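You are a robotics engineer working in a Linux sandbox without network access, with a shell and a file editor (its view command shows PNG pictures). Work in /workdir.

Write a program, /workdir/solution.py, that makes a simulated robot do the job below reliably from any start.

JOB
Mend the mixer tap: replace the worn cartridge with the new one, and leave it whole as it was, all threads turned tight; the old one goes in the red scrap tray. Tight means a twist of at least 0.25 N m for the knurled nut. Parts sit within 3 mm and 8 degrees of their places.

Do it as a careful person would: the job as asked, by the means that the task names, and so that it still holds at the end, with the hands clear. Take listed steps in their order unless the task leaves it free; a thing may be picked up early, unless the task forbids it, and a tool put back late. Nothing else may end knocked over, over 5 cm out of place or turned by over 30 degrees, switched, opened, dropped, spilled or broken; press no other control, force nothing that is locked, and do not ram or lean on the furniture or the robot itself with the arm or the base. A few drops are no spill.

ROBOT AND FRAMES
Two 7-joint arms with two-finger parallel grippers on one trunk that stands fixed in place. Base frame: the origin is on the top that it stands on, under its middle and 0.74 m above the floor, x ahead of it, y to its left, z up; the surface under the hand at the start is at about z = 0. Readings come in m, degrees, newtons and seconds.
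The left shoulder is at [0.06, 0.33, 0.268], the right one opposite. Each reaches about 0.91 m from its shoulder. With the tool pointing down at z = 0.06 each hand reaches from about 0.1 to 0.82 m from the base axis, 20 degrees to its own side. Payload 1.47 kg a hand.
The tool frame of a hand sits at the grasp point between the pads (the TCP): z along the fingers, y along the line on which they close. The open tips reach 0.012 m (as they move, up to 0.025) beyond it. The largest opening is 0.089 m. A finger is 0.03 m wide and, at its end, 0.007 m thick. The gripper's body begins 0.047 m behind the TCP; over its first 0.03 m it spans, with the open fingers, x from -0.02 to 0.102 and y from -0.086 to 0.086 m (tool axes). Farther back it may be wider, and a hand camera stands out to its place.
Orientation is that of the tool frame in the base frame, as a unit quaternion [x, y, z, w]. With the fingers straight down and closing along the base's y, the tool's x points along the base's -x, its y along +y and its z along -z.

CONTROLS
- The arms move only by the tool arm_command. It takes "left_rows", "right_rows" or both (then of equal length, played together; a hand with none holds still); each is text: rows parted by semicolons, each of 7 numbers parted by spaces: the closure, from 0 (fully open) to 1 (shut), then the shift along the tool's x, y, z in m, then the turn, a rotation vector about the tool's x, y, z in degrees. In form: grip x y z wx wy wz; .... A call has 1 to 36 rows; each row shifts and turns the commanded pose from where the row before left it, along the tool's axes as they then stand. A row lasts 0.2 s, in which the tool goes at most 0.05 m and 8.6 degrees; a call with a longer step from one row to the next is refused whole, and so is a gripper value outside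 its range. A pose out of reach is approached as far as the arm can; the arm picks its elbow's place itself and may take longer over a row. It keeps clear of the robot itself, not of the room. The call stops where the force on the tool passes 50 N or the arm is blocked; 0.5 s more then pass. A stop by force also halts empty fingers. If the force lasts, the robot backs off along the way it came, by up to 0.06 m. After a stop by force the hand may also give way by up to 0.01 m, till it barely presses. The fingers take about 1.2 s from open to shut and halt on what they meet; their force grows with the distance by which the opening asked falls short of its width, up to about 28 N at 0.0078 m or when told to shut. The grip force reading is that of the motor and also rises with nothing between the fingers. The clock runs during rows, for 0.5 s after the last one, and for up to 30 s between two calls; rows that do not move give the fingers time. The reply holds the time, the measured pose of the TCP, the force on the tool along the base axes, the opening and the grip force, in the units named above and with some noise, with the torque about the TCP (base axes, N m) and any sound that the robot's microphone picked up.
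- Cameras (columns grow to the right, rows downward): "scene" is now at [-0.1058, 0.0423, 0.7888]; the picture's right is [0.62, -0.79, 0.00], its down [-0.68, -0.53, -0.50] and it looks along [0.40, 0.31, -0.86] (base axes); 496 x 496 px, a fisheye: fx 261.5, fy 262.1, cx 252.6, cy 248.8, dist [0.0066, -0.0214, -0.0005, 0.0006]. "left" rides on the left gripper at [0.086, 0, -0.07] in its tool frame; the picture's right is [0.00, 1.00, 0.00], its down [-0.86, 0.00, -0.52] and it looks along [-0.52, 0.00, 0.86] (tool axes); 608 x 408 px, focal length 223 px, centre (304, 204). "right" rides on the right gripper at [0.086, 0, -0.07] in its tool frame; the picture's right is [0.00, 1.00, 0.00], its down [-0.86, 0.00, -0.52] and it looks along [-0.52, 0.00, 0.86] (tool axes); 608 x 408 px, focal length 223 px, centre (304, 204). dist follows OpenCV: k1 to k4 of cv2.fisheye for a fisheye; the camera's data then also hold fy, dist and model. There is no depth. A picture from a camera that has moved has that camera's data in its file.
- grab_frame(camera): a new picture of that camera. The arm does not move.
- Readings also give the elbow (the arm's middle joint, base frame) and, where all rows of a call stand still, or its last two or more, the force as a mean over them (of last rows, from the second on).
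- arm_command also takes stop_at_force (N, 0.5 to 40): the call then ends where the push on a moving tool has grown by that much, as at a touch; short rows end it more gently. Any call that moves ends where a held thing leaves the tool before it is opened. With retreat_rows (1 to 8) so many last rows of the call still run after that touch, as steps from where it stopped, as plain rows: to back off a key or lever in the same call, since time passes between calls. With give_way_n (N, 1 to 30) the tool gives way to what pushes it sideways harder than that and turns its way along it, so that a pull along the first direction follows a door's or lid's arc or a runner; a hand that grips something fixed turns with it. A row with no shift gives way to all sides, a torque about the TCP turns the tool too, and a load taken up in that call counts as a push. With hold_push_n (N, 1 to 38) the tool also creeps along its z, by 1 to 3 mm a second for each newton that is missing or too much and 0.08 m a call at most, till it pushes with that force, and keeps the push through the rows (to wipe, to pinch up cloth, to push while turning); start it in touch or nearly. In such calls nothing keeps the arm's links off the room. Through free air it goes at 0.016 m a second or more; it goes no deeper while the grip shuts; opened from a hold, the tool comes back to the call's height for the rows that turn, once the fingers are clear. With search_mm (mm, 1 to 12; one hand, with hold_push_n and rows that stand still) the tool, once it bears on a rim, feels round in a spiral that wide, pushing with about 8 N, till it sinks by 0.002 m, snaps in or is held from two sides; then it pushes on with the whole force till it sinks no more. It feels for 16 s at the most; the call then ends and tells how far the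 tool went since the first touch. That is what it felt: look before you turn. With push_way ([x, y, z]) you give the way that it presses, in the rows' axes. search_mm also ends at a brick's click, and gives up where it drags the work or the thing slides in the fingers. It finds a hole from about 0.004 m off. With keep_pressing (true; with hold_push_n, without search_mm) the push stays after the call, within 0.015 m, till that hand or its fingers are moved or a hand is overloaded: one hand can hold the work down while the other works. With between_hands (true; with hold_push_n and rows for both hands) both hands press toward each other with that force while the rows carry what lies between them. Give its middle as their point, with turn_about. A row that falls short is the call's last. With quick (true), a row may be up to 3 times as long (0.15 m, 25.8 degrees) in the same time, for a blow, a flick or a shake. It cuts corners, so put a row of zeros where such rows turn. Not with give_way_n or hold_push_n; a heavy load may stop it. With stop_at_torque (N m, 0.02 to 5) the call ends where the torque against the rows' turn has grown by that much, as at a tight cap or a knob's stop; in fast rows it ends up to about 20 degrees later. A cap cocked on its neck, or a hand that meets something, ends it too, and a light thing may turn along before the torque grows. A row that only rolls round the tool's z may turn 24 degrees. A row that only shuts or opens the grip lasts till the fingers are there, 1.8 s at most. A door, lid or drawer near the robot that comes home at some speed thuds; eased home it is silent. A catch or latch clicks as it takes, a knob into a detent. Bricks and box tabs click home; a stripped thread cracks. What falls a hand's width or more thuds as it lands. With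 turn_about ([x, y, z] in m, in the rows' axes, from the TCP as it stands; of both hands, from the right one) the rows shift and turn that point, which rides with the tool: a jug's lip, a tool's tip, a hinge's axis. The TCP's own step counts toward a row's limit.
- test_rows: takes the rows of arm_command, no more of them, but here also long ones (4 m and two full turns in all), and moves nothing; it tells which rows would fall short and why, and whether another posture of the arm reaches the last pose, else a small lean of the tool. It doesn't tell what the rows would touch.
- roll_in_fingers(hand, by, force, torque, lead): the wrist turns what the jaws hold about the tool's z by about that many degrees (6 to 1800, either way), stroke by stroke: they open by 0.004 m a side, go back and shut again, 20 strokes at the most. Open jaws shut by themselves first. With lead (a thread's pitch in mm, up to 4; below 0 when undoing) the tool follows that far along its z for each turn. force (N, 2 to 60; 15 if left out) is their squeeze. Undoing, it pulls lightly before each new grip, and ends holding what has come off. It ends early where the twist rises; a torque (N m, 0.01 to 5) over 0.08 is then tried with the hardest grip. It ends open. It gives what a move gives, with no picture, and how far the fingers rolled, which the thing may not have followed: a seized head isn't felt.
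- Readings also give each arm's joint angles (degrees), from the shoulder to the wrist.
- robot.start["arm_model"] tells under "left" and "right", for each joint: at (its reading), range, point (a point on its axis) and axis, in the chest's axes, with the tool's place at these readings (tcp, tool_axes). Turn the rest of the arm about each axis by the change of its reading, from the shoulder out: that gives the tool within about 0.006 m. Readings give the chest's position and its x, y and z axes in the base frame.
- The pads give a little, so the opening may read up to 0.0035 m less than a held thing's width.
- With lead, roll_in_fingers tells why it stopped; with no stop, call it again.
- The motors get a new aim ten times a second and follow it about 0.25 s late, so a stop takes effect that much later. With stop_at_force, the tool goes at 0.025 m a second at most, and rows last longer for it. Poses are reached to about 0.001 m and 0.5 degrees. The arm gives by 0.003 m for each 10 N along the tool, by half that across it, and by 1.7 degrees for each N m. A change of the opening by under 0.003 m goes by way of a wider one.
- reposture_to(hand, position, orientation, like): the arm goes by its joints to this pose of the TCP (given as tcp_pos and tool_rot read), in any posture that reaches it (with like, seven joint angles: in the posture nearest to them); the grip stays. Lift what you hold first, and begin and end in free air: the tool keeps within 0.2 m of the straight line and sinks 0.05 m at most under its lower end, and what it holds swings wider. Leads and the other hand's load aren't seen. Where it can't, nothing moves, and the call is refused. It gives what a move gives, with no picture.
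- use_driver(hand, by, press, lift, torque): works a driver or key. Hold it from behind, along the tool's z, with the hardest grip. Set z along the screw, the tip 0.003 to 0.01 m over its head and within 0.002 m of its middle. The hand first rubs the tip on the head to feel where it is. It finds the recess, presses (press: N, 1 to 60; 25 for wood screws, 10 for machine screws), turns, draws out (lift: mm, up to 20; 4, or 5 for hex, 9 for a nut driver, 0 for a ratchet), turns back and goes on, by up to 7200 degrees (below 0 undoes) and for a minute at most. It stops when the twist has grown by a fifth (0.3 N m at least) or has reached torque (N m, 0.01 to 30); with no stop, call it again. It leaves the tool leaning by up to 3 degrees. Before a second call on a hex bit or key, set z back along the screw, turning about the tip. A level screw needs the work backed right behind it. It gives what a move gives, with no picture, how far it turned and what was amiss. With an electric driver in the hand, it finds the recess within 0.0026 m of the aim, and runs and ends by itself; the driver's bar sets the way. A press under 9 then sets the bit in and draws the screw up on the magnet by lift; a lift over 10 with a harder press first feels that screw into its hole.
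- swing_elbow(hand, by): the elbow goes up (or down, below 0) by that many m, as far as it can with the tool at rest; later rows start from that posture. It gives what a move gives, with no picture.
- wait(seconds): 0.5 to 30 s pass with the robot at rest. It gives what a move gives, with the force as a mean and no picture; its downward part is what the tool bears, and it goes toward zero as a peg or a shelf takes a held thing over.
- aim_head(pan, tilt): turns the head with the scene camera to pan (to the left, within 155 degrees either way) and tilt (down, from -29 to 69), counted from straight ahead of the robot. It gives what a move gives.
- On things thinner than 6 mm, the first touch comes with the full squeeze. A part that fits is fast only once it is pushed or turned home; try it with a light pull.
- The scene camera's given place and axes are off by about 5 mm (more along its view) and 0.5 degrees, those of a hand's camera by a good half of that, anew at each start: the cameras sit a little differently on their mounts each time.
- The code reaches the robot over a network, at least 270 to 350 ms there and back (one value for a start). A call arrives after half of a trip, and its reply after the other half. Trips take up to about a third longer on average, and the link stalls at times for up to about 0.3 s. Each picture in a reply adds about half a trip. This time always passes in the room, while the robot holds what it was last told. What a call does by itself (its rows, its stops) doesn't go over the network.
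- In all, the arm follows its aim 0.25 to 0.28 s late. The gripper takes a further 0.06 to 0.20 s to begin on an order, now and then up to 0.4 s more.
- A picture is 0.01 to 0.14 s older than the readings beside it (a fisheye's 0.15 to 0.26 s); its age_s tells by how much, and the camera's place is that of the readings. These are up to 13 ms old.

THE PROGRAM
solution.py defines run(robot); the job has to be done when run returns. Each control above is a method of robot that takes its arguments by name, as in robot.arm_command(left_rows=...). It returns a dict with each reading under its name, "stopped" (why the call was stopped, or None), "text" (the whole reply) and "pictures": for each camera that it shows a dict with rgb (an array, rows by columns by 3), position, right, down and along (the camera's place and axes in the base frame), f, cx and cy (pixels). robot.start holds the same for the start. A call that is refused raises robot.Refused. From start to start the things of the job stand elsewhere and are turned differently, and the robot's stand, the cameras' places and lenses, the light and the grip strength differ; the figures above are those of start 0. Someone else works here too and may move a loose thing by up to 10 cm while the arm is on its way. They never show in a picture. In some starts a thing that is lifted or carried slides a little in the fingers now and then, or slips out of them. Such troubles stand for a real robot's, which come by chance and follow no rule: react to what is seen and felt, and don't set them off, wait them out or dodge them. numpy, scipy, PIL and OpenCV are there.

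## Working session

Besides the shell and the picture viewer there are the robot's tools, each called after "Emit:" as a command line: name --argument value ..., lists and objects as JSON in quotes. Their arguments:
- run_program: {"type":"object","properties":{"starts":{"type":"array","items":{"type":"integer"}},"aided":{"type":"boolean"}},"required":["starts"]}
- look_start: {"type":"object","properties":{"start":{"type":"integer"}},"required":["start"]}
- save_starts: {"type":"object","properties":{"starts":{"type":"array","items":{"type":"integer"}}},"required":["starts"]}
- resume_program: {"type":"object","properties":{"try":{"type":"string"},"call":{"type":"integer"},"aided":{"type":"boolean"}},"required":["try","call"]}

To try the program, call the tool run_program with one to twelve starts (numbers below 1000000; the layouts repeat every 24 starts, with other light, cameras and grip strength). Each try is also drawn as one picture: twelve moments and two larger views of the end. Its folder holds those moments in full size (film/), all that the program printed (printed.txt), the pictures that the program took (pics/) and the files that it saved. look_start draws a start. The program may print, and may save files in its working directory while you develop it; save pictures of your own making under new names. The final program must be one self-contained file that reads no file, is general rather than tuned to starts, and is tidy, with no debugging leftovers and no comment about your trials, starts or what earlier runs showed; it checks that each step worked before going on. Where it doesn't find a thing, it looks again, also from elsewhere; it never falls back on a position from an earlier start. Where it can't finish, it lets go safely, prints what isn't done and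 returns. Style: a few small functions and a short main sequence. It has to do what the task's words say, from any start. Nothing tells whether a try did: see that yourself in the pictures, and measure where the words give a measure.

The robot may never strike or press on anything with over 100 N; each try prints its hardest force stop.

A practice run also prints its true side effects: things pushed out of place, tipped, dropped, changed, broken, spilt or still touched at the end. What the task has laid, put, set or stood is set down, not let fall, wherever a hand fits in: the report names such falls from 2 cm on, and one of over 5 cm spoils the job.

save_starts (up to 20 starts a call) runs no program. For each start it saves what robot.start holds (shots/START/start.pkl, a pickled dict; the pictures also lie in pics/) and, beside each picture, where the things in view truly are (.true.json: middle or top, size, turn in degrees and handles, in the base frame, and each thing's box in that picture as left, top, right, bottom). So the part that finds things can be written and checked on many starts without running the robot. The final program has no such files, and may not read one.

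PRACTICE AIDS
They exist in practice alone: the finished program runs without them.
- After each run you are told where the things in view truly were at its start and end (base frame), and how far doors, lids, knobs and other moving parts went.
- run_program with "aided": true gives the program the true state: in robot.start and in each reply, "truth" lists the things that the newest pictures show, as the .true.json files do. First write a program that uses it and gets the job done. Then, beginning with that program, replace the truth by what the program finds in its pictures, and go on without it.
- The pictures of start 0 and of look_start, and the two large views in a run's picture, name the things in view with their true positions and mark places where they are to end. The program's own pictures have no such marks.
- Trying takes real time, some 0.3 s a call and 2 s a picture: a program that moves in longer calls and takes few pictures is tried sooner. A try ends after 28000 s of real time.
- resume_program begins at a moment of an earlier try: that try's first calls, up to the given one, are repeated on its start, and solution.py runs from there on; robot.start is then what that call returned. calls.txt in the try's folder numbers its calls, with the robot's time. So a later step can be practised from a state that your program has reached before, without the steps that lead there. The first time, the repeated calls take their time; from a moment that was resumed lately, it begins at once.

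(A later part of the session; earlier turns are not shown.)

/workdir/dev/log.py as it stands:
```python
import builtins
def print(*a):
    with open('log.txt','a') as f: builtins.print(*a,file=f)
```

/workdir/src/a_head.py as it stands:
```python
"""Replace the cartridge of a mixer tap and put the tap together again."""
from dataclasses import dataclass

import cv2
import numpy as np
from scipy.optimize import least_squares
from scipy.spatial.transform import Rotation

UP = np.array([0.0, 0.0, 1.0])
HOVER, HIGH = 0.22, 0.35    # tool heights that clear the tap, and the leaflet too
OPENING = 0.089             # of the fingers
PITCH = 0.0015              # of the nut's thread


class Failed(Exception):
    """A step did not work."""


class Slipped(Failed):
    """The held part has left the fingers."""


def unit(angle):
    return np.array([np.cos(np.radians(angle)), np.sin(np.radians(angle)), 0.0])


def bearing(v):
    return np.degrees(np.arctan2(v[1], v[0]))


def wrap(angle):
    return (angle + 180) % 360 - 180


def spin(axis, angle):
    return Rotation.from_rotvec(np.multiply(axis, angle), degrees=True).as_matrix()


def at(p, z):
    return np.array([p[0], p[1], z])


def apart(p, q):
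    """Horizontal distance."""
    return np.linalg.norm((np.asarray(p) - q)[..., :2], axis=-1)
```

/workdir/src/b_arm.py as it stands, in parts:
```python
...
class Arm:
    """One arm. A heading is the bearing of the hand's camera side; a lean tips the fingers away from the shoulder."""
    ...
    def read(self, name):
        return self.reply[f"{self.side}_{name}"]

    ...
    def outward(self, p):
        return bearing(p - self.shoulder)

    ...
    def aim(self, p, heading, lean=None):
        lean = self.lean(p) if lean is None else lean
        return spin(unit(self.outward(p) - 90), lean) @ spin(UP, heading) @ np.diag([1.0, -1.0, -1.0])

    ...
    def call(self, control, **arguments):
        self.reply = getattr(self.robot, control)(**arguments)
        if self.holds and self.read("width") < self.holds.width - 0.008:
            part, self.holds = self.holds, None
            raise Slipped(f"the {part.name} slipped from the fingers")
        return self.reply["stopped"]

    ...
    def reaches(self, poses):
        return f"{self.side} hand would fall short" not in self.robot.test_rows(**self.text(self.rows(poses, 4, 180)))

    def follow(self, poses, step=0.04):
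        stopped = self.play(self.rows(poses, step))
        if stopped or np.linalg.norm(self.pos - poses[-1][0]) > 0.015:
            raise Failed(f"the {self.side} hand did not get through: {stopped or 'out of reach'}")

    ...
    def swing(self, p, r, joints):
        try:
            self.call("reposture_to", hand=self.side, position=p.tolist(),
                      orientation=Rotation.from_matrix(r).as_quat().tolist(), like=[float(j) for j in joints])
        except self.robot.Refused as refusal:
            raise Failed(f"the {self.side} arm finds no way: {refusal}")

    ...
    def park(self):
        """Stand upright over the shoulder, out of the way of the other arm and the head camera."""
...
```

View /workdir/v/m.png

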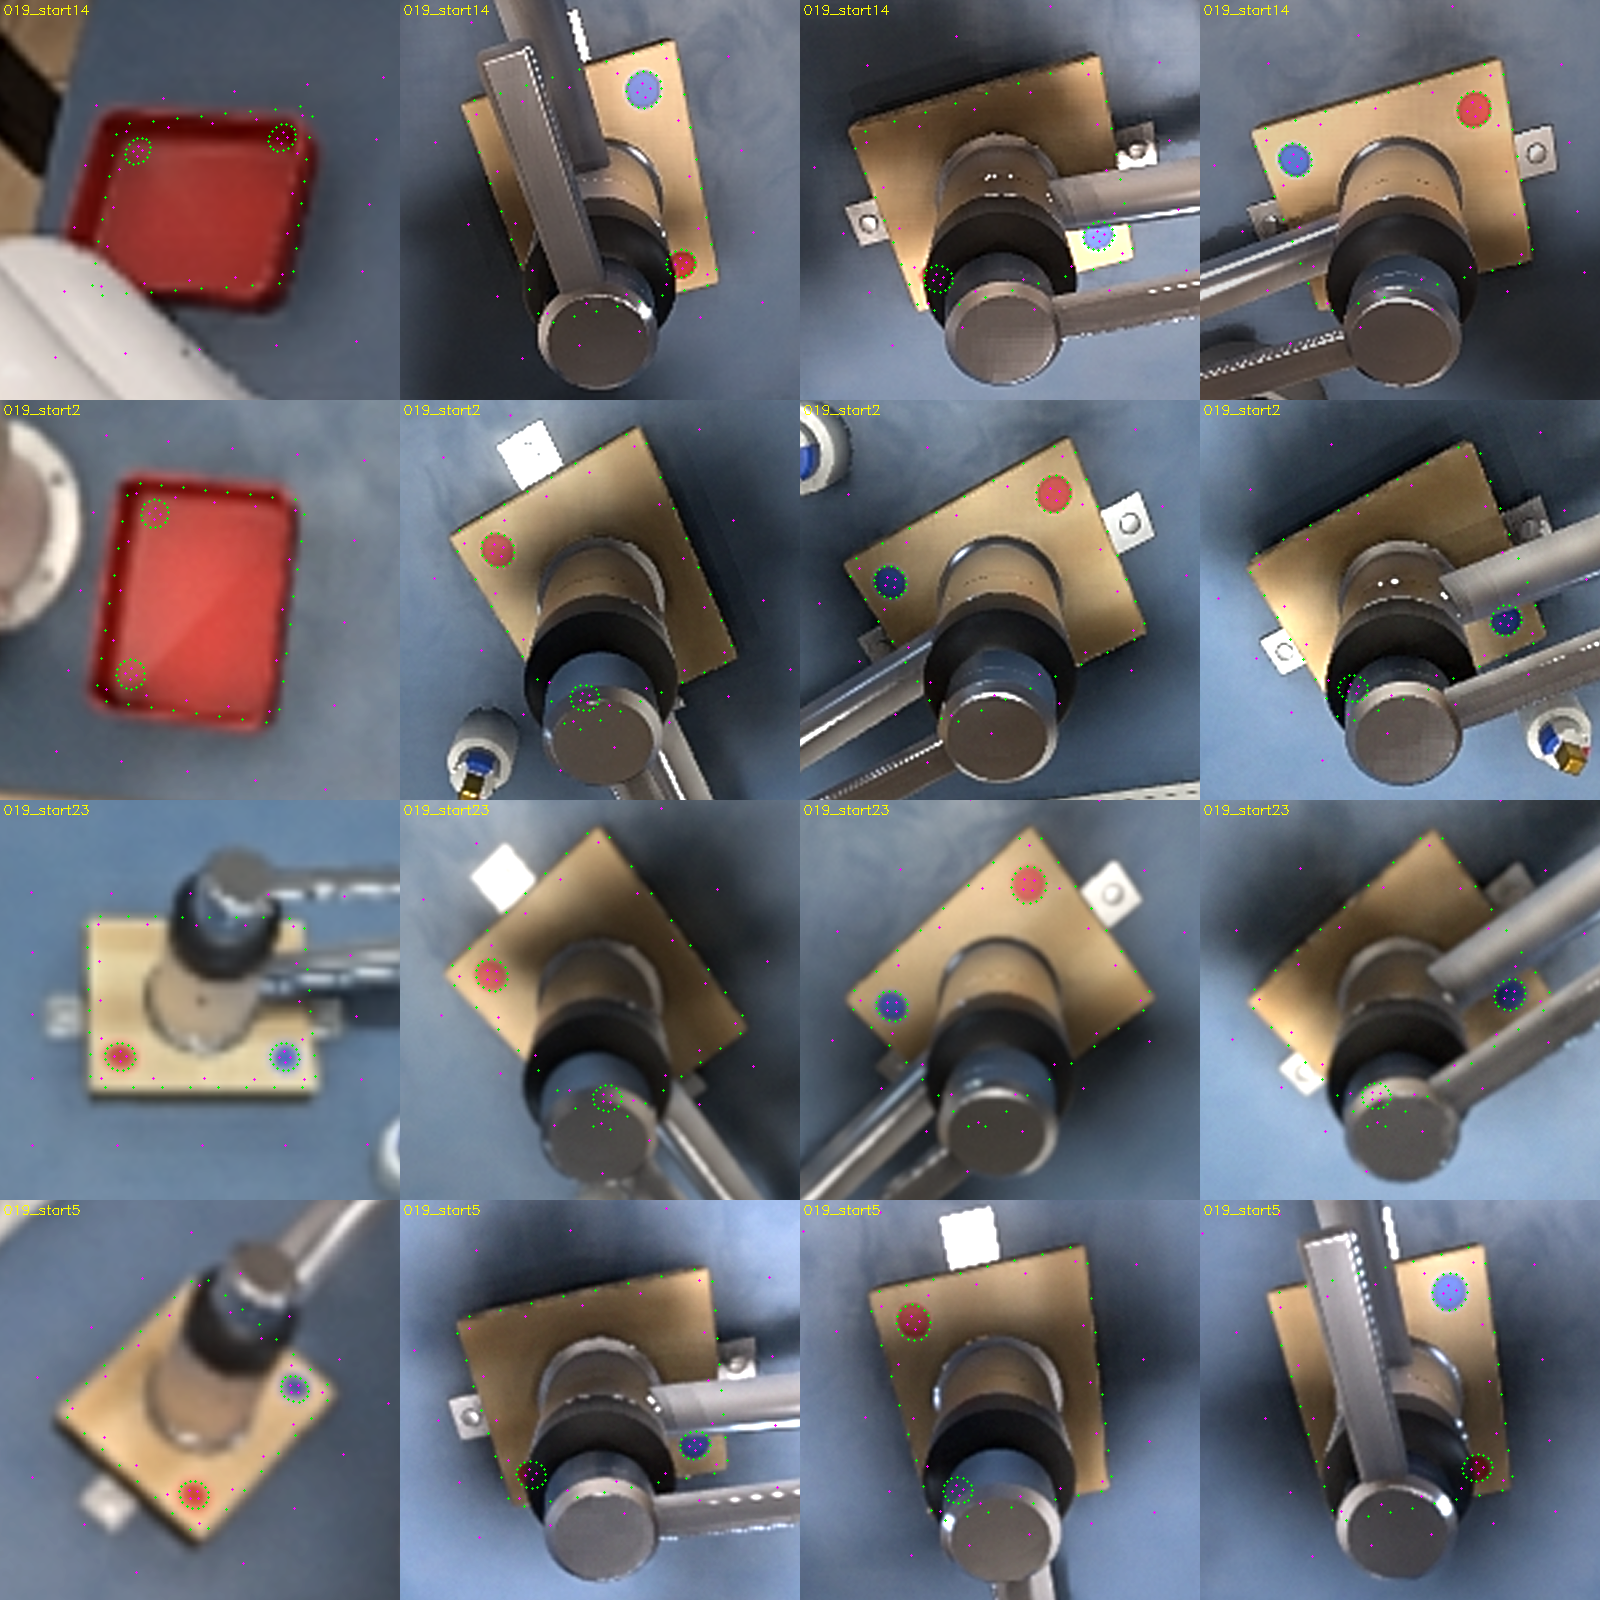

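```bash
cd /workdir && cat > dev/e15.py <<'EOF'
np.set_printoptions(suppress=True, linewidth=200, precision=4)
def run(robot):
    T={t['name']:t for t in robot.start['truth']}
    tap=at(T['trim dome']['centre'],0); yaw=T['tap handle']['yaw']
    arms=[Arm(robot,h) for h in ('left','right')]
    for a in arms: a.park()
    if tap[0]>0.5: a=arms[0]; q=at(tap+spin(UP,yaw)@[0.56,-0.13,0],0.067)
    else: a=arms[1]; q=at(T['new cartridge']['centre'],0.063)
    h=a.outward(q); p=at(q,0.3)
    def tests():
        s=''
        for z in (0.063,0.025):
            for turn in range(-135,136,45):
                R=a.aim(q,h+turn,0); s+='.' if a.reaches([(at(q,0.22),R),(at(q,z),R)]) else 'x'
            s+=' '
        return s
    for s in (0,30,-30,60,-60):
        m=a.mirror
        try:
            a.swing(p,a.aim(p,h,0),[m*h-1.3*s,-70,s,155,0.8*s,95,-0.7*s])
        except Failed as e: print(s,e); continue
        print(s,a.read('joint angles'),a.read('elbow'),tests(),a.reply['t'])
        if s==0:
            a.follow([(at(q,0.2),a.rot)])
            a.call('swing_elbow',hand=a.side,by=-0.05); print('swing',a.read('joint angles'),a.read('elbow'),tests(),a.reply['t'])
            a.follow([(p,a.rot)])
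        robot.grab_frame(camera='scene')
EOF
cat src/a_head.py dev/log.py src/b_arm.py dev/e15.py > solution.py
```

```text
(no output)
```

Emit:
run_program --starts '[0,14,23]' --aided true

```text
start 0: the program ran to its end; ended at 67 s after 100 calls; force stops 0; side effects: none; picture: runs/020_start0/film.png
truly, at the start (base frame, m): new cartridge middle [0.764, 0.199, 0.035], turned -131.0 degrees; tap handle middle [0.548, 0.065, 0.15], turned 180.0 degrees; trim dome middle [0.58, 0.065, 0.117], turned 180.0 degrees; scrap top [0.02, 0.195, 0.004], turned 176.0 degrees; leaflet middle [0.548, -0.216, 0.133], turned 162.0 degrees
truly, at the end (base frame, m): new cartridge middle [0.764, 0.199, 0.035], turned -131.0 degrees; tap handle middle [0.548, 0.065, 0.15], turned 180.0 degrees; trim dome middle [0.58, 0.065, 0.117], turned 180.0 degrees; scrap top [0.02, 0.195, 0.004], turned 176.0 degrees; red scrap tray middle [0.02, 0.195, 0.015], turned 176.0 degrees

start 14: the program ran to its end; ended at 48 s after 84 calls; force stops 0; side effects: none; picture: runs/020_start14/film.png
truly, at the start (base frame, m): new cartridge middle [0.184, -0.313, 0.035], turned -112.0 degrees; tap handle middle [0.115, -0.098, 0.15], turned 90.0 degrees; trim dome middle [0.115, -0.13, 0.117], turned 90.0 degrees
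truly, at the end (base frame, m): new cartridge middle [0.184, -0.313, 0.035], turned -112.0 degrees; tap handle middle [0.115, -0.098, 0.15], turned 90.0 degrees; trim dome middle [0.115, -0.13, 0.117], turned 90.0 degrees; scrap top [0.245, 0.43, 0.004], turned 86.0 degrees

start 23: the program ran to its end; ended at 33 s after 53 calls; force stops 0; side effects: none; picture: runs/020_start23/film.png
truly, at the start (base frame, m): new cartridge middle [0.148, -0.227, 0.035], turned 86.0 degrees; tap handle middle [0.235, -0.152, 0.15], turned -90.0 degrees; trim dome middle [0.235, -0.12, 0.117], turned -90.0 degrees; scrap top [0.105, -0.68, 0.004], turned -94.0 degrees; leaflet middle [0.57, -0.179, 0.133], turned -80.0 degrees
truly, at the end (base frame, m): new cartridge middle [0.148, -0.227, 0.035], turned 86.0 degrees; tap handle middle [0.235, -0.152, 0.15], turned -90.0 degrees; trim dome middle [0.235, -0.12, 0.117], turned -90.0 degrees
```

```bash
cd /workdir && cat runs/020_*/log.txt | cut -c1-250; python3 - <<'EOF'
import re
L=open('/workdir/runs/019_start5/calls.txt').read().split('\n')
for l in L[22:46]: print(l[:150])
EOF
```

```text
0 [103.4, -71.2, 1.4, 151.5, 1.3, 99.8, -2.5] [0.122, 0.5857, 0.4135] xxxxxxx xxxxxxx  13.2
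swing [147.3, -88.2, -25.6, 168.0, -25.8, 98.9, 35.7] [0.3177, 0.4665, 0.3273] xxxxxxx xxxxxxx  22.3
30 [63.9, -76.9, 16.7, 150.1, 17.0, 105.7, -34.0] [-0.0746, 0.5676, 0.3805] xxxxxxx xxxxxxx  33.4
-30 [136.6, -74.4, -12.6, 150.8, -12.4, 102.6, 23.9] [0.2633, 0.5049, 0.3967] xxxxxxx xxxxxxx  42.1
60 [42.9, -83.9, 21.6, 148.6, 23.7, 113.1, -51.6] [-0.162, 0.5113, 0.3489] xxxxxxx xxxxxxx  51.0
-60 [153.2, -78.1, -18.0, 149.9, -18.5, 107.0, 37.2] [0.3127, 0.442, 0.3753] xxxxxxx xxxxxxx  60.4
0 [7.5, -74.7, 0.0, 152.2, 0.1, 102.6, -0.1] [-0.2043, -0.3629, 0.396] xxxxxxx xxxxxxx  11.7
swing [-8.0, -85.7, 9.9, 170.8, 10.0, 94.8, -14.0] [-0.2241, -0.2808, 0.3433] xxxxxxx xxxxxxx  19.4
30 [-32.3, -79.3, 14.3, 150.9, 14.8, 107.6, -32.8] [-0.1686, -0.1697, 0.3736] xxxxxxx xxxxxxx  28.0
-30 [44.2, -78.8, -13.3, 151.2, -13.6, 106.7, 29.8] [-0.1291, -0.5317, 0.373] xxxxxxx xxxxxxx  35.6
60 the right arm finds no way: it found no way there; nothing moved
-60 [72.9, -86.9, -19.6, 149.3, -21.8, 115.5, 54.2] [-0.008, -0.6125, 0.3324] xxxxxxx xxxxxxx  42.8
0 the right arm finds no way: it found no way there; nothing moved
30 [6.7, -78.4, 16.3, 150.4, 16.5, 106.6, -34.3] [-0.2164, -0.3476, 0.3767] xxxxxxx xxxxxxx  13.8
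-30 [81.5, -75.4, -12.7, 150.8, -12.7, 104.0, 25.9] [0.0341, -0.6007, 0.3917] xxxxxxx xxxxxxx  21.1
60 the right arm finds no way: it found no way there; nothing moved
-60 [119.2, -87.1, -21.7, 148.4, -24.4, 116.2, 57.3] [0.2192, -0.5736, 0.3307] xxxxxxx xxxxxxx  28.0
23 44.4 s arm_command
24 46.0 s arm_command
25 47.4 s arm_command
26 47.9 s grab_frame
27 51.6 s arm_command
28 53.1 s arm_command
29 54.6 s arm_command
30 56.1 s arm_command
31 57.6 s arm_command
32 59.5 s arm_command
33 61.5 s arm_command
34 63.0 s arm_command
35 63.4 s grab_frame
36 64.1 s test_rows
37 70.2 s arm_command
38 70.6 s grab_frame
39 73.2 s arm_command
40 76.0 s arm_command
41 77.5 s arm_command
42 79.5 s arm_command
43 81.5 s arm_command
44 81.9 s grab_frame
45 83.8 s arm_command
46 84.3 s test_rows
```

```bash
cd /workdir && ls && ls src dev runs | head -100 && wc -l src/*.py dev/*.py && cat mka.sh
```

```text
__pycache__
dev
last.sh
ls_truth.py
mk.sh
mka.sh
mont.py
pics
runs
shots
solution.py
src
start0
v
dev:
aided_cell.py
base.py
crops.py
dv.py
e1.py
e10.py
e11.py
e12.py
e13.py
e14.py
e15.py
e2.py
e3.py
e4.py
e5.py
e6.py
e7.py
e8.py
e9.py
geo.py
log.py
m0.py
t1.py
vload.py
vz.py

runs:
002_start1
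004_start20
005_start1
006_start1
007_start1
008_start1
009_start1
010_start1
011_start1
012_start1
013_start1
014_start1
015_start1
016_start1
016_start19
016_start22
016_start3
017_start0
017_start10
017_start12
017_start14
017_start17
017_start20
017_start23
017_start4
017_start5
018_start0
018_start10
018_start12
018_start14
018_start17
018_start20
018_start23
018_start5
019_start14
019_start2
019_start23
019_start5
020_start0
020_start14
020_start23

src:
a_head.py
b_arm.py
c_see.py
c_shapes.py
d_job.py
   46 src/a_head.py
  154 src/b_arm.py
  125 src/c_see.py
    8 src/c_shapes.py
  238 src/d_job.py
  111 dev/aided_cell.py
  154 dev/base.py
   23 dev/crops.py
    5 dev/dv.py
   20 dev/e1.py
   27 dev/e10.py
   33 dev/e11.py
   62 dev/e12.py
   24 dev/e13.py
   29 dev/e14.py
   27 dev/e15.py
   19 dev/e2.py
   23 dev/e3.py
   26 dev/e4.py
    7 dev/e5.py
   27 dev/e6.py
   13 dev/e7.py
   13 dev/e8.py
   16 dev/e9.py
   38 dev/geo.py
    3 dev/log.py
   66 dev/m0.py
   14 dev/t1.py
   23 dev/vload.py
   22 dev/vz.py
 1396 total
#!/bin/bash
cd /workdir; cat src/a_head.py dev/log.py src/b_arm.py dev/aided_cell.py src/d_job.py > solution.py; python3 -m py_compile solution.py
```

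```bash
cd /workdir && cat src/a_head.py src/b_arm.py
```

```text
"""Replace the cartridge of a mixer tap and put the tap together again."""
from dataclasses import dataclass

import cv2
import numpy as np
from scipy.optimize import least_squares
from scipy.spatial.transform import Rotation

UP = np.array([0.0, 0.0, 1.0])
HOVER, HIGH = 0.22, 0.35    # tool heights that clear the tap, and the leaflet too
OPENING = 0.089             # of the fingers
PITCH = 0.0015              # of the nut's thread


class Failed(Exception):
    """A step did not work."""


class Slipped(Failed):
    """The held part has left the fingers."""


def unit(angle):
    return np.array([np.cos(np.radians(angle)), np.sin(np.radians(angle)), 0.0])


def bearing(v):
    return np.degrees(np.arctan2(v[1], v[0]))


def wrap(angle):
    return (angle + 180) % 360 - 180


def spin(axis, angle):
    return Rotation.from_rotvec(np.multiply(axis, angle), degrees=True).as_matrix()


def at(p, z):
    return np.array([p[0], p[1], z])


def apart(p, q):
    """Horizontal distance."""
    return np.linalg.norm((np.asarray(p) - q)[..., :2], axis=-1)


# ---------------------------------------------------------------- moving

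class Arm:
    """One arm. A heading is the bearing of the hand's camera side; a lean tips the fingers away from the shoulder."""

    def __init__(self, robot, side):
        model = robot.start["arm_model"][side]
        self.robot, self.side, self.reply = robot, side, robot.start
        self.shoulder = np.add(model["point"][0], robot.start["chest position"])
        self.mirror = np.sign(model["axis"][0][2])
        self.grip, self.holds, self.parked = 0.0, None, False

    def read(self, name):
        return self.reply[f"{self.side}_{name}"]

    @property
    def pos(self):
        return np.array(self.read("tcp_pos"))

    @property
    def rot(self):
        return Rotation.from_quat(self.read("tool_rot")).as_matrix()

    def outward(self, p):
        return bearing(p - self.shoulder)

    def turn(self, p, heading):
        """The wrist's roll from the middle of its range."""
        return wrap(heading - self.outward(p))

    def wrist(self, p, lean):
        """Reach and height of the wrist, from the shoulder."""
        s, c = np.sin(np.radians(lean)), np.cos(np.radians(lean))
        return apart(p, self.shoulder) - 0.247 * s - 0.076 * c, p[2] - self.shoulder[2] + 0.247 * c - 0.076 * s

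    def lean(self, p):
        """The least lean with which the hand gets to p."""
        for lean in sorted(range(-40, 50), key=abs):
            reach, height = self.wrist(p, lean)
            if reach > 0.06 and 0.145 < np.hypot(reach, height) < 0.635:
                return lean
        return 90

    def aim(self, p, heading, lean=None):
        lean = self.lean(p) if lean is None else lean
        return spin(unit(self.outward(p) - 90), lean) @ spin(UP, heading) @ np.diag([1.0, -1.0, -1.0])

    def rows(self, poses, step=0.04, turn=8.0):
        """Rows through the poses, the last steps ever shorter."""
        p0, r0, rows = self.pos, self.rot, []
        for k, (p, r) in enumerate(poses):
            twist = Rotation.from_matrix(r0.T @ r).as_rotvec(degrees=True)
            n = int(max(np.linalg.norm(p - p0) / step, np.linalg.norm(twist) / turn)) + 1
            marks = np.append(np.arange(n), [n - 0.4, n - 0.1, n] if k == len(poses) - 1 else n) / n
            rows += [[*((r0 @ spin(twist, a)).T @ (p - p0) * (b - a)), *(twist * (b - a))]
                     for a, b in zip(marks, marks[1:])]
            p0, r0 = p, r
        return rows

    def text(self, rows):
        return {f"{self.side}_rows": "; ".join(" ".join(f"{v:.5f}" for v in (self.grip, *row)) for row in rows)}

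    def call(self, control, **arguments):
        self.reply = getattr(self.robot, control)(**arguments)
        if self.holds and self.read("width") < self.holds.width - 0.008:
            part, self.holds = self.holds, None
            raise Slipped(f"the {part.name} slipped from the fingers")
        return self.reply["stopped"]

    def play(self, rows, **options):
        for k in range(0, len(rows), 36):
            if self.call("arm_command", **self.text(rows[k:k + 36]), **options):
                break
        return self.reply["stopped"]

    def rest(self, n=2, **options):
        return self.play([[0] * 6] * n, **options)

    def fingers(self, gap):
        self.grip = float(np.clip(1 - gap / OPENING, 0, 1))
        self.rest(1)

    def roll(self, angle, step=24.0, pitch=0.0, **options):
        """Turn about the tool's axis, clockwise from above, advancing by pitch a turn."""
        n = int(np.ceil(abs(angle) / step))
        return self.play([[0, 0, pitch * angle / 360 / n, 0, 0, angle / n]] * n, **options)

    def reaches(self, poses):
        return f"{self.side} hand would fall short" not in self.robot.test_rows(**self.text(self.rows(poses, 4, 180)))

    def follow(self, poses, step=0.04):
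        stopped = self.play(self.rows(poses, step))
        if stopped or np.linalg.norm(self.pos - poses[-1][0]) > 0.015:
            raise Failed(f"the {self.side} hand did not get through: {stopped or 'out of reach'}")

    def settle(self, p, r):
        """Go to a pose close by, exactly."""
        for _ in range(4):
            if np.linalg.norm(self.pos - p) < 0.0004 and np.linalg.norm(self.rot - r) < 0.008:
                break
            self.follow([(p, r)], 0.02)

    def feel(self, p, force):
        """Go slowly toward p; tell whether the hand touched something on the way."""
        return bool(self.play(self.rows([(p, self.rot)], 0.004), stop_at_force=force))

    def rise(self, z, step=0.04):
        if self.pos[2] < z - 0.005:
            p = at(self.pos, z)
            self.follow([(p, self.aim(p, bearing(self.rot[:, 0])))], step)

    def swing(self, p, r, joints):
        try:
            self.call("reposture_to", hand=self.side, position=p.tolist(),
                      orientation=Rotation.from_matrix(r).as_quat().tolist(), like=[float(j) for j in joints])
        except self.robot.Refused as refusal:
            raise Failed(f"the {self.side} arm finds no way: {refusal}")

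    def unfold(self, p, heading):
        """Go by the joints to p, with the elbow up in the arm's own plane."""
        upper, fore, lean = 0.2977, 0.3512, self.lean(p)
        reach, height = self.wrist(p, lean)
        d = np.clip(np.hypot(reach, height), 0.1, 0.64)
        lift = np.degrees(np.arctan2(reach, height) - np.arccos((upper**2 + d**2 - fore**2) / (2 * upper * d))) - 10
        bend = 203 - np.degrees(np.arccos((upper**2 + fore**2 - d**2) / (2 * upper * fore)))
        self.parked = False
        self.swing(p, self.aim(p, heading), [self.mirror * self.outward(p), lift, 0, bend, 0,
                                             180 - lift - bend - lean, -self.mirror * self.turn(p, heading)])

    def park(self):
        """Stand upright over the shoulder, out of the way of the other arm and the head camera."""
        if not self.parked:
            self.rise(HIGH)
            out = self.outward(self.pos)
            p = self.shoulder + 0.12 * unit(out) + 0.86 * UP
            self.swing(p, self.aim(p, out, 175), [self.mirror * out, -9, 0, 49, 0, -35, 0])
            self.parked = True

    def travel(self, p, r, z):
        """Go up to z, straight across and down to the pose, keeping the wrist's roll in its range."""
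        heading, start = bearing(r[:, 0]), self.pos
        if not self.parked:
            first, last = self.turn(start, bearing(self.rot[:, 0])), self.turn(p, heading)
            poses = []
            for k in np.linspace(0, 1, 2 + int(apart(p, start) / 0.08 + abs(last - first) / 90)):
                q = at(start + k * (p - start), max(z, start[2] + k * (p[2] - start[2])))
                poses.append((q, self.aim(q, self.outward(q) + first + k * (last - first))))
            if self.reaches(poses + [(p, r)]):
                return self.follow(poses + [(p, r)])
            self.rise(HIGH)
        self.unfold(at(p, max(HIGH, p[2])), heading)
        self.follow([(p, r)])
```

```bash
cd /workdir && cat src/d_job.py dev/aided_cell.py dev/log.py
```

```text
# ---------------------------------------------------------------- handling

def fetch(cell, part, arm, place, heading):
    """Close the fingers round the part."""
    p = place.p + part.grip * UP
    r = arm.aim(p, heading)
    arm.fingers(part.width + 0.03)
    cell.travel(arm, at(p, HOVER), arm.aim(at(p, HOVER), heading))
    above = p - r[:, 2] * (part.height - part.grip + 0.035)
    arm.follow([(above, r)])
    arm.settle(above, r)
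    dbg_look(cell, arm, 'pregrasp', part)
    if arm.feel(p, 5) and arm.pos[2] > p[2] + 0.003:
        arm.follow([(above, r)])
        raise Failed(f"the fingers met something over the {part.name}")
    arm.settle(p, r)
    arm.fingers(0)
    if abs(arm.read("width") - part.width) > 0.003:
        raise Failed(f"the fingers did not get the {part.name}")
    arm.holds = part


def release(arm):
    width, arm.holds = arm.read("width"), None
    arm.fingers(width + 0.02)
    arm.follow([(arm.pos - 0.05 * arm.rot[:, 2], arm.rot)], 0.02)
    arm.rise(HOVER)


def lift(cell, arm, by):
    part = arm.holds
    arm.follow([(arm.pos + by * UP, arm.rot)], 0.01)
    arm.rise(HOVER)
    dbg_look(cell, arm, 'lifted', part)


def set_down(cell, arm, spot, heading, lean):
    part = arm.holds
    p = spot + part.grip * UP
    r = arm.aim(p, heading, lean)
    cell.travel(arm, at(p, HOVER), arm.aim(at(p, HOVER), heading))
    dbg_look(cell, arm, 'carried', part)
    arm.follow([(p + 0.025 * UP, r)])
    if not arm.feel(p - 0.015 * UP, 3):
        raise Failed(f"the {part.name} did not come to stand")
    print('touch', part.name, arm.pos, p)
    release(arm)
    dbg_look(cell, arm, 'put', part)


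def lay_aside(cell, arm, lean=0, arms=None):
    part = arm.holds
    spot = cell.free_spot(arms or [arm])
    heading = arm.outward(spot) if lean else min(arm.outward(spot) + np.arange(-90, 91, 15),
                                                 key=lambda h: cell.crowding(arm, spot, h))
    cell.places[part] = Place(spot, 0)
    set_down(cell, arm, spot, heading, lean)


def take_from_tap(cell, part):
    arm, tap = cell.arm, cell.tap
    heading = arm.outward(tap.p)
    if part is HANDLE:
        heading = min(tap.yaw, tap.yaw + 180, key=lambda h: abs(arm.turn(tap.p, h)))
    if part is NUT:
        heading -= STROKE / 2
    fetch(cell, part, arm, Place(at(tap.p, part.seat), tap.yaw), heading)
    if part is NUT:
        unscrew(arm)
    lift(cell, arm, 0.16 - part.seat)
    return arm


def take_from_table(cell, part):
    """Pick the part up with the arm that works at the tap; return the heading that it needs there."""
    for _ in range(3):
        place = cell.find(part)
        p = place.p + part.grip * UP
        arm = cell.arm_for(p)
        lean, twist = arm.lean(p), cell.tap.yaw - place.yaw
        if lean:
            headings = [arm.outward(p)]
        elif part is HANDLE:
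            headings = [place.yaw, place.yaw + 180]
        else:
            headings = arm.outward(p) + np.arange(-150, 151, 15)
        heading = min(headings, key=lambda h: cell.crowding(arm, p, h, part)
                      + part.keyed * strain(cell.arm.turn(cell.tap.p, h + twist)))
        fetch(cell, part, arm, place, heading)
        del cell.places[part]
        lift(cell, arm, 0.03)
        if arm is cell.arm and not lean:
            return heading + twist if part.keyed else arm.outward(cell.tap.p)
        lay_aside(cell, arm, lean, [arm, cell.arm])


STROKE = 200


def regrip(arm, part, angle):
    arm.holds = None
    arm.fingers(part.width + 0.012)
    arm.roll(angle)
    arm.fingers(0)
    arm.holds = part


def unscrew(arm):
    axis = arm.pos
    for k in range(12):
        if k:
            regrip(arm, NUT, STROKE)
        arm.roll(-STROKE, pitch=PITCH)
        p = arm.pos
        print('undo', k, p - axis, arm.read('contact_force'), arm.read('ft_torque'), arm.read('joint angles'))
        if k >= 3:
            arm.play([[0, 0, -0.0015, 0, 0, 0]] * 2 + [[0] * 6] * 2)
            print('  pull', arm.pos - p, arm.read('mean force'))
            if arm.pos[2] - p[2] > 0.002:
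                return
            arm.play([[0, 0, 0.003, 0, 0, 0]])
    raise Failed("the nut does not come off")


def insert(cell, part, heading, depth):
    arm, tap = cell.arm, cell.tap
    goal = at(tap.p, depth + part.grip)
    r = arm.aim(goal, heading)
    cell.travel(arm, at(goal, HOVER), r)
    dbg_look(cell, arm, 'overtap', part)
    above = at(goal, part.entry + part.grip + 0.004)
    arm.follow([(above, r)])
    arm.settle(above, r)
    for k in range(5):
        arm.feel(goal - 0.002 * UP, 4)
        print('insert', part.name, k, np.round((arm.pos - goal) * 1e3, 1), arm.read('contact_force'), extra(arm.reply))
        if arm.pos[2] < goal[2] + 0.0015:
            return
        arm.rest(3, hold_push_n=8, search_mm=4)
        print('  search', np.round((arm.pos - goal) * 1e3, 1), arm.read('contact_force'), extra(arm.reply))
        if arm.pos[2] < goal[2] + 0.0015:
            return
        if part.keyed and k:
            for angle in (8, -16, 8):
                arm.roll(angle, 2, hold_push_n=5, stop_at_torque=0.15)
                print('  wiggle', np.round((arm.pos - goal) * 1e3, 1), extra(arm.reply))
                if arm.pos[2] < goal[2] + 0.0015:
                    return
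    raise Failed(f"the {part.name} does not go on")


def screw_on(cell, arm):
    arm.roll(-STROKE / 2, 12, hold_push_n=3)
    total = 0
    for k in range(14):
        if k:
            regrip(arm, NUT, arm.turn(arm.pos, bearing(arm.rot[:, 0])) - STROKE / 2)
        left = lambda: arm.turn(arm.pos, bearing(arm.rot[:, 0])) + STROKE / 2
        while left() > 5:
            l0 = left()
            stop = arm.roll(l0, 12, PITCH, stop_at_torque=0.12, **({'hold_push_n': 3} if k < 2 else {}))
            total += l0 - left()
            print('screw', k, round(total), arm.pos - cell.tap.p, arm.read('contact_force'), arm.read('ft_torque'), extra(arm.reply))
            if stop:
                for j in range(25):
                    l0 = left()
                    arm.play([[0, 0, 0, 0, 0, 1.5]] + [[0] * 6] * 2)
                    total += l0 - left()
                    print('   step', round(total, 1), arm.read('ft_torque'), arm.read('mean force'), extra(arm.reply))
                    if arm.read('ft_torque')[2] > 0.45:
                        return
                    if j > 2 and abs(arm.read('ft_torque')[2]) < 0.06:
                        break
    raise Failed("the nut does not tighten")


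def remove(cell, part):
    lay_aside(cell, take_from_tap(cell, part))


def scrap(cell):
    arm = take_from_tap(cell, WORN)
    tray = cell.find(TRAY)
    p = tray.p + (0.004 + WORN.grip) * UP
    other = cell.arm_for(p)
    if other is not arm:
        lay_aside(cell, arm, 0, [arm, other])
        place = cell.find(WORN)
        arm = other
        fetch(cell, WORN, arm, place, arm.outward(place.p))
        del cell.places[WORN]
        lift(cell, arm, 0.03)
    set_down(cell, arm, at(p, 0.004), arm.outward(p), arm.lean(p))


def refit(cell, part):
    heading = take_from_table(cell, part)
    insert(cell, part, heading, part.seat + (0.0045 if part is NUT else 0))
    if part is NUT:
        screw_on(cell, cell.arm)
    release(cell.arm)
    dbg_look(cell, cell.arm, 'fitted', part)


def retry(cell, step, *args):
    for k in range(3):
        try:
            return step(cell, *args)
        except Slipped as e:
            print('SLIP', e, [(a.pos, a.reply['t']) for a in cell.arms if not a.parked])
            SUMMARY.append(str(e))
            arm = [a for a in cell.arms if not a.parked][0]
            arm.fingers(1); arm.rise(HOVER)
            part = args[0] if args else WORN
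            dbg_look(cell, arm, 'slipped', part)
            t = cell.truth(part)
            SUMMARY.append(str(t))
            if t['tilt'] > 6: raise Failed('tilted')
            if t['foot_top_z'][0] < 0.01:
                cell.places[part] = Place(at(t['centre'], 0), 0)
                if step is remove: return


def run(robot):
    try:
        cell = Cell(robot)
        for part in (HANDLE, DOME, NUT):
            retry(cell, remove, part)
        retry(cell, scrap)
        for part in (NEW, NUT, DOME, HANDLE):
            retry(cell, refit, part)
        cell.arm.park()
        SUMMARY.append('done')
    except Failed as failure:
        print('FAILED', failure)
        SUMMARY.append('FAILED ' + str(failure))
    builtins.print(SUMMARY)

import pickle, os
np.set_printoptions(suppress=True, linewidth=200, precision=4)
SUMMARY=[]
def extra(r): return [l[:160] for l in r['text'].split('\n') if not l.startswith(('t:','left_','right_','chest','head','left joints','right joints'))]
@dataclass(frozen=True)
class Part:
    name: str
    width: float
    grip: float
    height: float
    seat: float
    entry: float
    keyed: bool
    tname: str
HANDLE=Part('handle',0.036,0.0265,0.034,0.133,0.149,True,'tap handle')
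DOME=Part('dome',0.054,0.0255,0.028,0.103,0.149,False,'trim dome')
NUT=Part('nut',0.048,0.025,0.016,0.105,0.149,False,'nut')
WORN=Part('worn cartridge',0.024,0.063,0.069,0.080,0.113,True,'worn')
NEW=Part('new cartridge',0.024,0.063,0.069,0.080,0.113,True,'new cart')
TRAY=Part('tray',0,0,0.03,0,0,False,'scrap')
@dataclass
class Place:
    p: np.ndarray
    yaw: float
def strain(turn): return (abs(turn)/150)**4*0.01
def project(P,X):
    d=(np.asarray(X,float)-P['position'])@np.array([P['right'],P['down'],P['along']]).T
    x,y,z=d[...,0],d[...,1],d[...,2]
    if P.get('model')=='fisheye':
        r=np.hypot(x,y)+1e-9; t=np.arctan2(r,z); k=P['dist']
        s=t*(1+k[0]*t**2+k[1]*t**4+k[2]*t**6+k[3]*t**8)/r
        return np.stack([P['cx']+P['f']*s*x,P['cy']+P['fy']*s*y],-1)
    z=np.where(z>1e-3,z,1e-6)
    return np.stack([P['cx']+P['f']*x/z,P['cy']+P['f']*y/z],-1)
N=[0]
def dbg_look(cell,arm,tag,part,cam=None):
    r=cell.robot.grab_frame(camera=cam or arm.side)
    P=r['pictures'][cam or arm.side]; T=r.get('truth',[])
    for t in T: cell.seen[t['name']]=t
    os.makedirs('data',exist_ok=True); N[0]+=1
    pickle.dump(dict(P=P,truth=T,seen=dict(cell.seen),tag=tag,part=part and part.name,side=arm.side,pos=arm.pos,rot=arm.rot,width=arm.read('width')),open('data/%03d_%s.pkl'%(N[0],tag),'wb'))
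    t=[t for t in T if part and part.tname in t['name']]
    if t and 'centre' in t[0]:
        t=t[0]; c=np.array(t['centre'])-(0.0315*unit(t['yaw']) if part is HANDLE else 0)
        print('LOOK',N[0],tag,part.name,'t',arm.reply['t'],t['centre'],t['yaw'],t['tilt'],t['foot_top_z'],'in tool',np.round(arm.rot.T@(c-arm.pos)*1e3,1),'ryaw %.0f'%wrap(t['yaw']-bearing(arm.rot[:,0])),'w',arm.read('width'),'J',arm.read('joint angles'))
    else: print('LOOK',N[0],tag,part and part.name,'unseen')
    return P
CELL=0.01
GRID=np.stack(np.meshgrid(np.arange(-0.5,1.1,CELL),np.arange(-1,1,CELL),[0.],indexing='ij'),-1)[:,:,0]
class Cell:
    def __init__(s,robot):
        s.robot=robot; s.arms=[Arm(robot,h) for h in ('left','right')]; s.seen={t['name']:t for t in robot.start['truth']}; s.places={}
        for a in s.arms: a.park()
        s.bare=np.zeros(GRID.shape[:2],bool)
        for pan in (-50,50,0):
            robot.aim_head(pan=pan,tilt=69)
            P=dbg_look(s,s.arms[0],'survey',None,'scene')
            uv=project(P,GRID).astype(np.float32); im=cv2.remap(P['rgb'],uv[...,0],uv[...,1],cv2.INTER_LINEAR).astype(float)
            w=np.log((im[...,0]+4)/(im[...,2]+4)); ref=np.percentile(w[apart(GRID,0)<0.3],25)
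            s.bare|=(w<ref+0.22)
        n,lab,st,_=cv2.connectedComponentsWithStats(s.bare.astype(np.uint8)); s.bare=lab==1+np.argmax(st[1:,4])
        cv2.imwrite('bare.png',s.bare.astype(np.uint8)*255)
        T=s.seen; s.tap=Place(at(T['trim dome']['centre'],0),T['tap handle']['yaw'])
        s.places[NEW]=Place(at(T['new cartridge']['centre'],0),0)
        s.places[TRAY]=Place(s.tap.p+spin(UP,s.tap.yaw)@[0.56,-0.13,0],0)
        s.arm=min(s.arms,key=lambda a:s.effort(a,at(s.tap.p,0.13))*2+s.effort(a,at(s.places[TRAY].p,0.07)))
        a=s.arm; print('arm',a.side)
        for turn in (0,90,-90):
            p=at(s.tap.p,0.24); s.travel(a,p,a.aim(p,a.outward(p)+turn)); dbg_look(s,a,'calib',HANDLE)
    def effort(s,arm,p):
        other=[a for a in s.arms if a is not arm][0]
        return abs(arm.lean(p))+apart(p,arm.shoulder)+100*(apart(p,other.shoulder)<0.26)
    def arm_for(s,p):
        return min(s.arms,key=lambda a:s.effort(a,p)-(a is s.arm))
    def clearance(s,points):
        m=s.bare.copy()
        for part,pl in s.places.items():
            if part is not TRAY: m|=apart(GRID,pl.p)<0.05
        d=(cv2.distanceTransform(m.astype(np.uint8),cv2.DIST_L2,5)-cv2.distanceTransform((~m).astype(np.uint8),cv2.DIST_L2,5))*CELL
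        ij=np.clip(np.round((points-GRID[0,0])[...,:2]/CELL).astype(int),0,np.array(m.shape)-1)
        return d[ij[...,0],ij[...,1]]
    def crowding(s,arm,p,heading,part=None):
        body=np.array([[x,y,0] for x in (-0.04,0,0.05,0.1) for y in (-0.08,0,0.08)])@spin(UP,heading).T+p
        tips=np.array([[0,y,0] for y in (-0.05,0.05)])@spin(UP,heading).T+p
        c=np.maximum(0,0.03-s.clearance(body)).sum()+strain(arm.turn(p,heading))
        return c+sum(np.maximum(0,0.05-apart(tips,pl.p)).sum() for q,pl in s.places.items() if q is not part)
    def free_spot(s,arms):
        room=np.minimum(s.clearance(GRID),0.12)
        for part,pl in s.places.items():
            room=np.minimum(room,apart(GRID,pl.p)-(0.04 if part is HANDLE else 0))
        cost=apart(GRID,s.tap.p)-6*room
        for a in s.arms:
            r=apart(GRID,a.shoulder); cost+=5*np.maximum(0,0.28-r)+5*(a in arms)*np.maximum(0,r-0.6)
        spot=GRID.reshape(-1,3)[np.argmin(cost)]; print('spot',spot,room.ravel()[np.argmin(cost)])
        return spot
    def travel(s,arm,p,r):
        for a in s.arms:
            if a is not arm: a.park()
        line=np.linspace(arm.pos,p,20); far=apart(line,s.tap.p)>0.2
        low=apart(arm.pos,p)<0.05 or (s.clearance(line)[far]>0.08).all()
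        arm.travel(p,r,HOVER if low else HIGH)
    def truth(s,part):
        return [t for n,t in s.seen.items() if part.tname in n][0]
    def find(s,part):
        if part is TRAY: return s.places[TRAY]
        p=at(s.places[part].p,HOVER); arm=s.arm_for(at(p,part.grip))
        s.travel(arm,p,arm.aim(p,arm.outward(p))); dbg_look(s,arm,'find',part)
        t=s.truth(part); c=at(t['centre'],0)-(0.0315*unit(t['yaw']) if part is HANDLE else 0)
        if apart(c,p)>0.01: SUMMARY.append('moved %s by %.3f'%(part.name,apart(c,p)))
        s.places[part]=Place(c,t['yaw']); return s.places[part]
import builtins
def print(*a):
    with open('log.txt','a') as f: builtins.print(*a,file=f)
```

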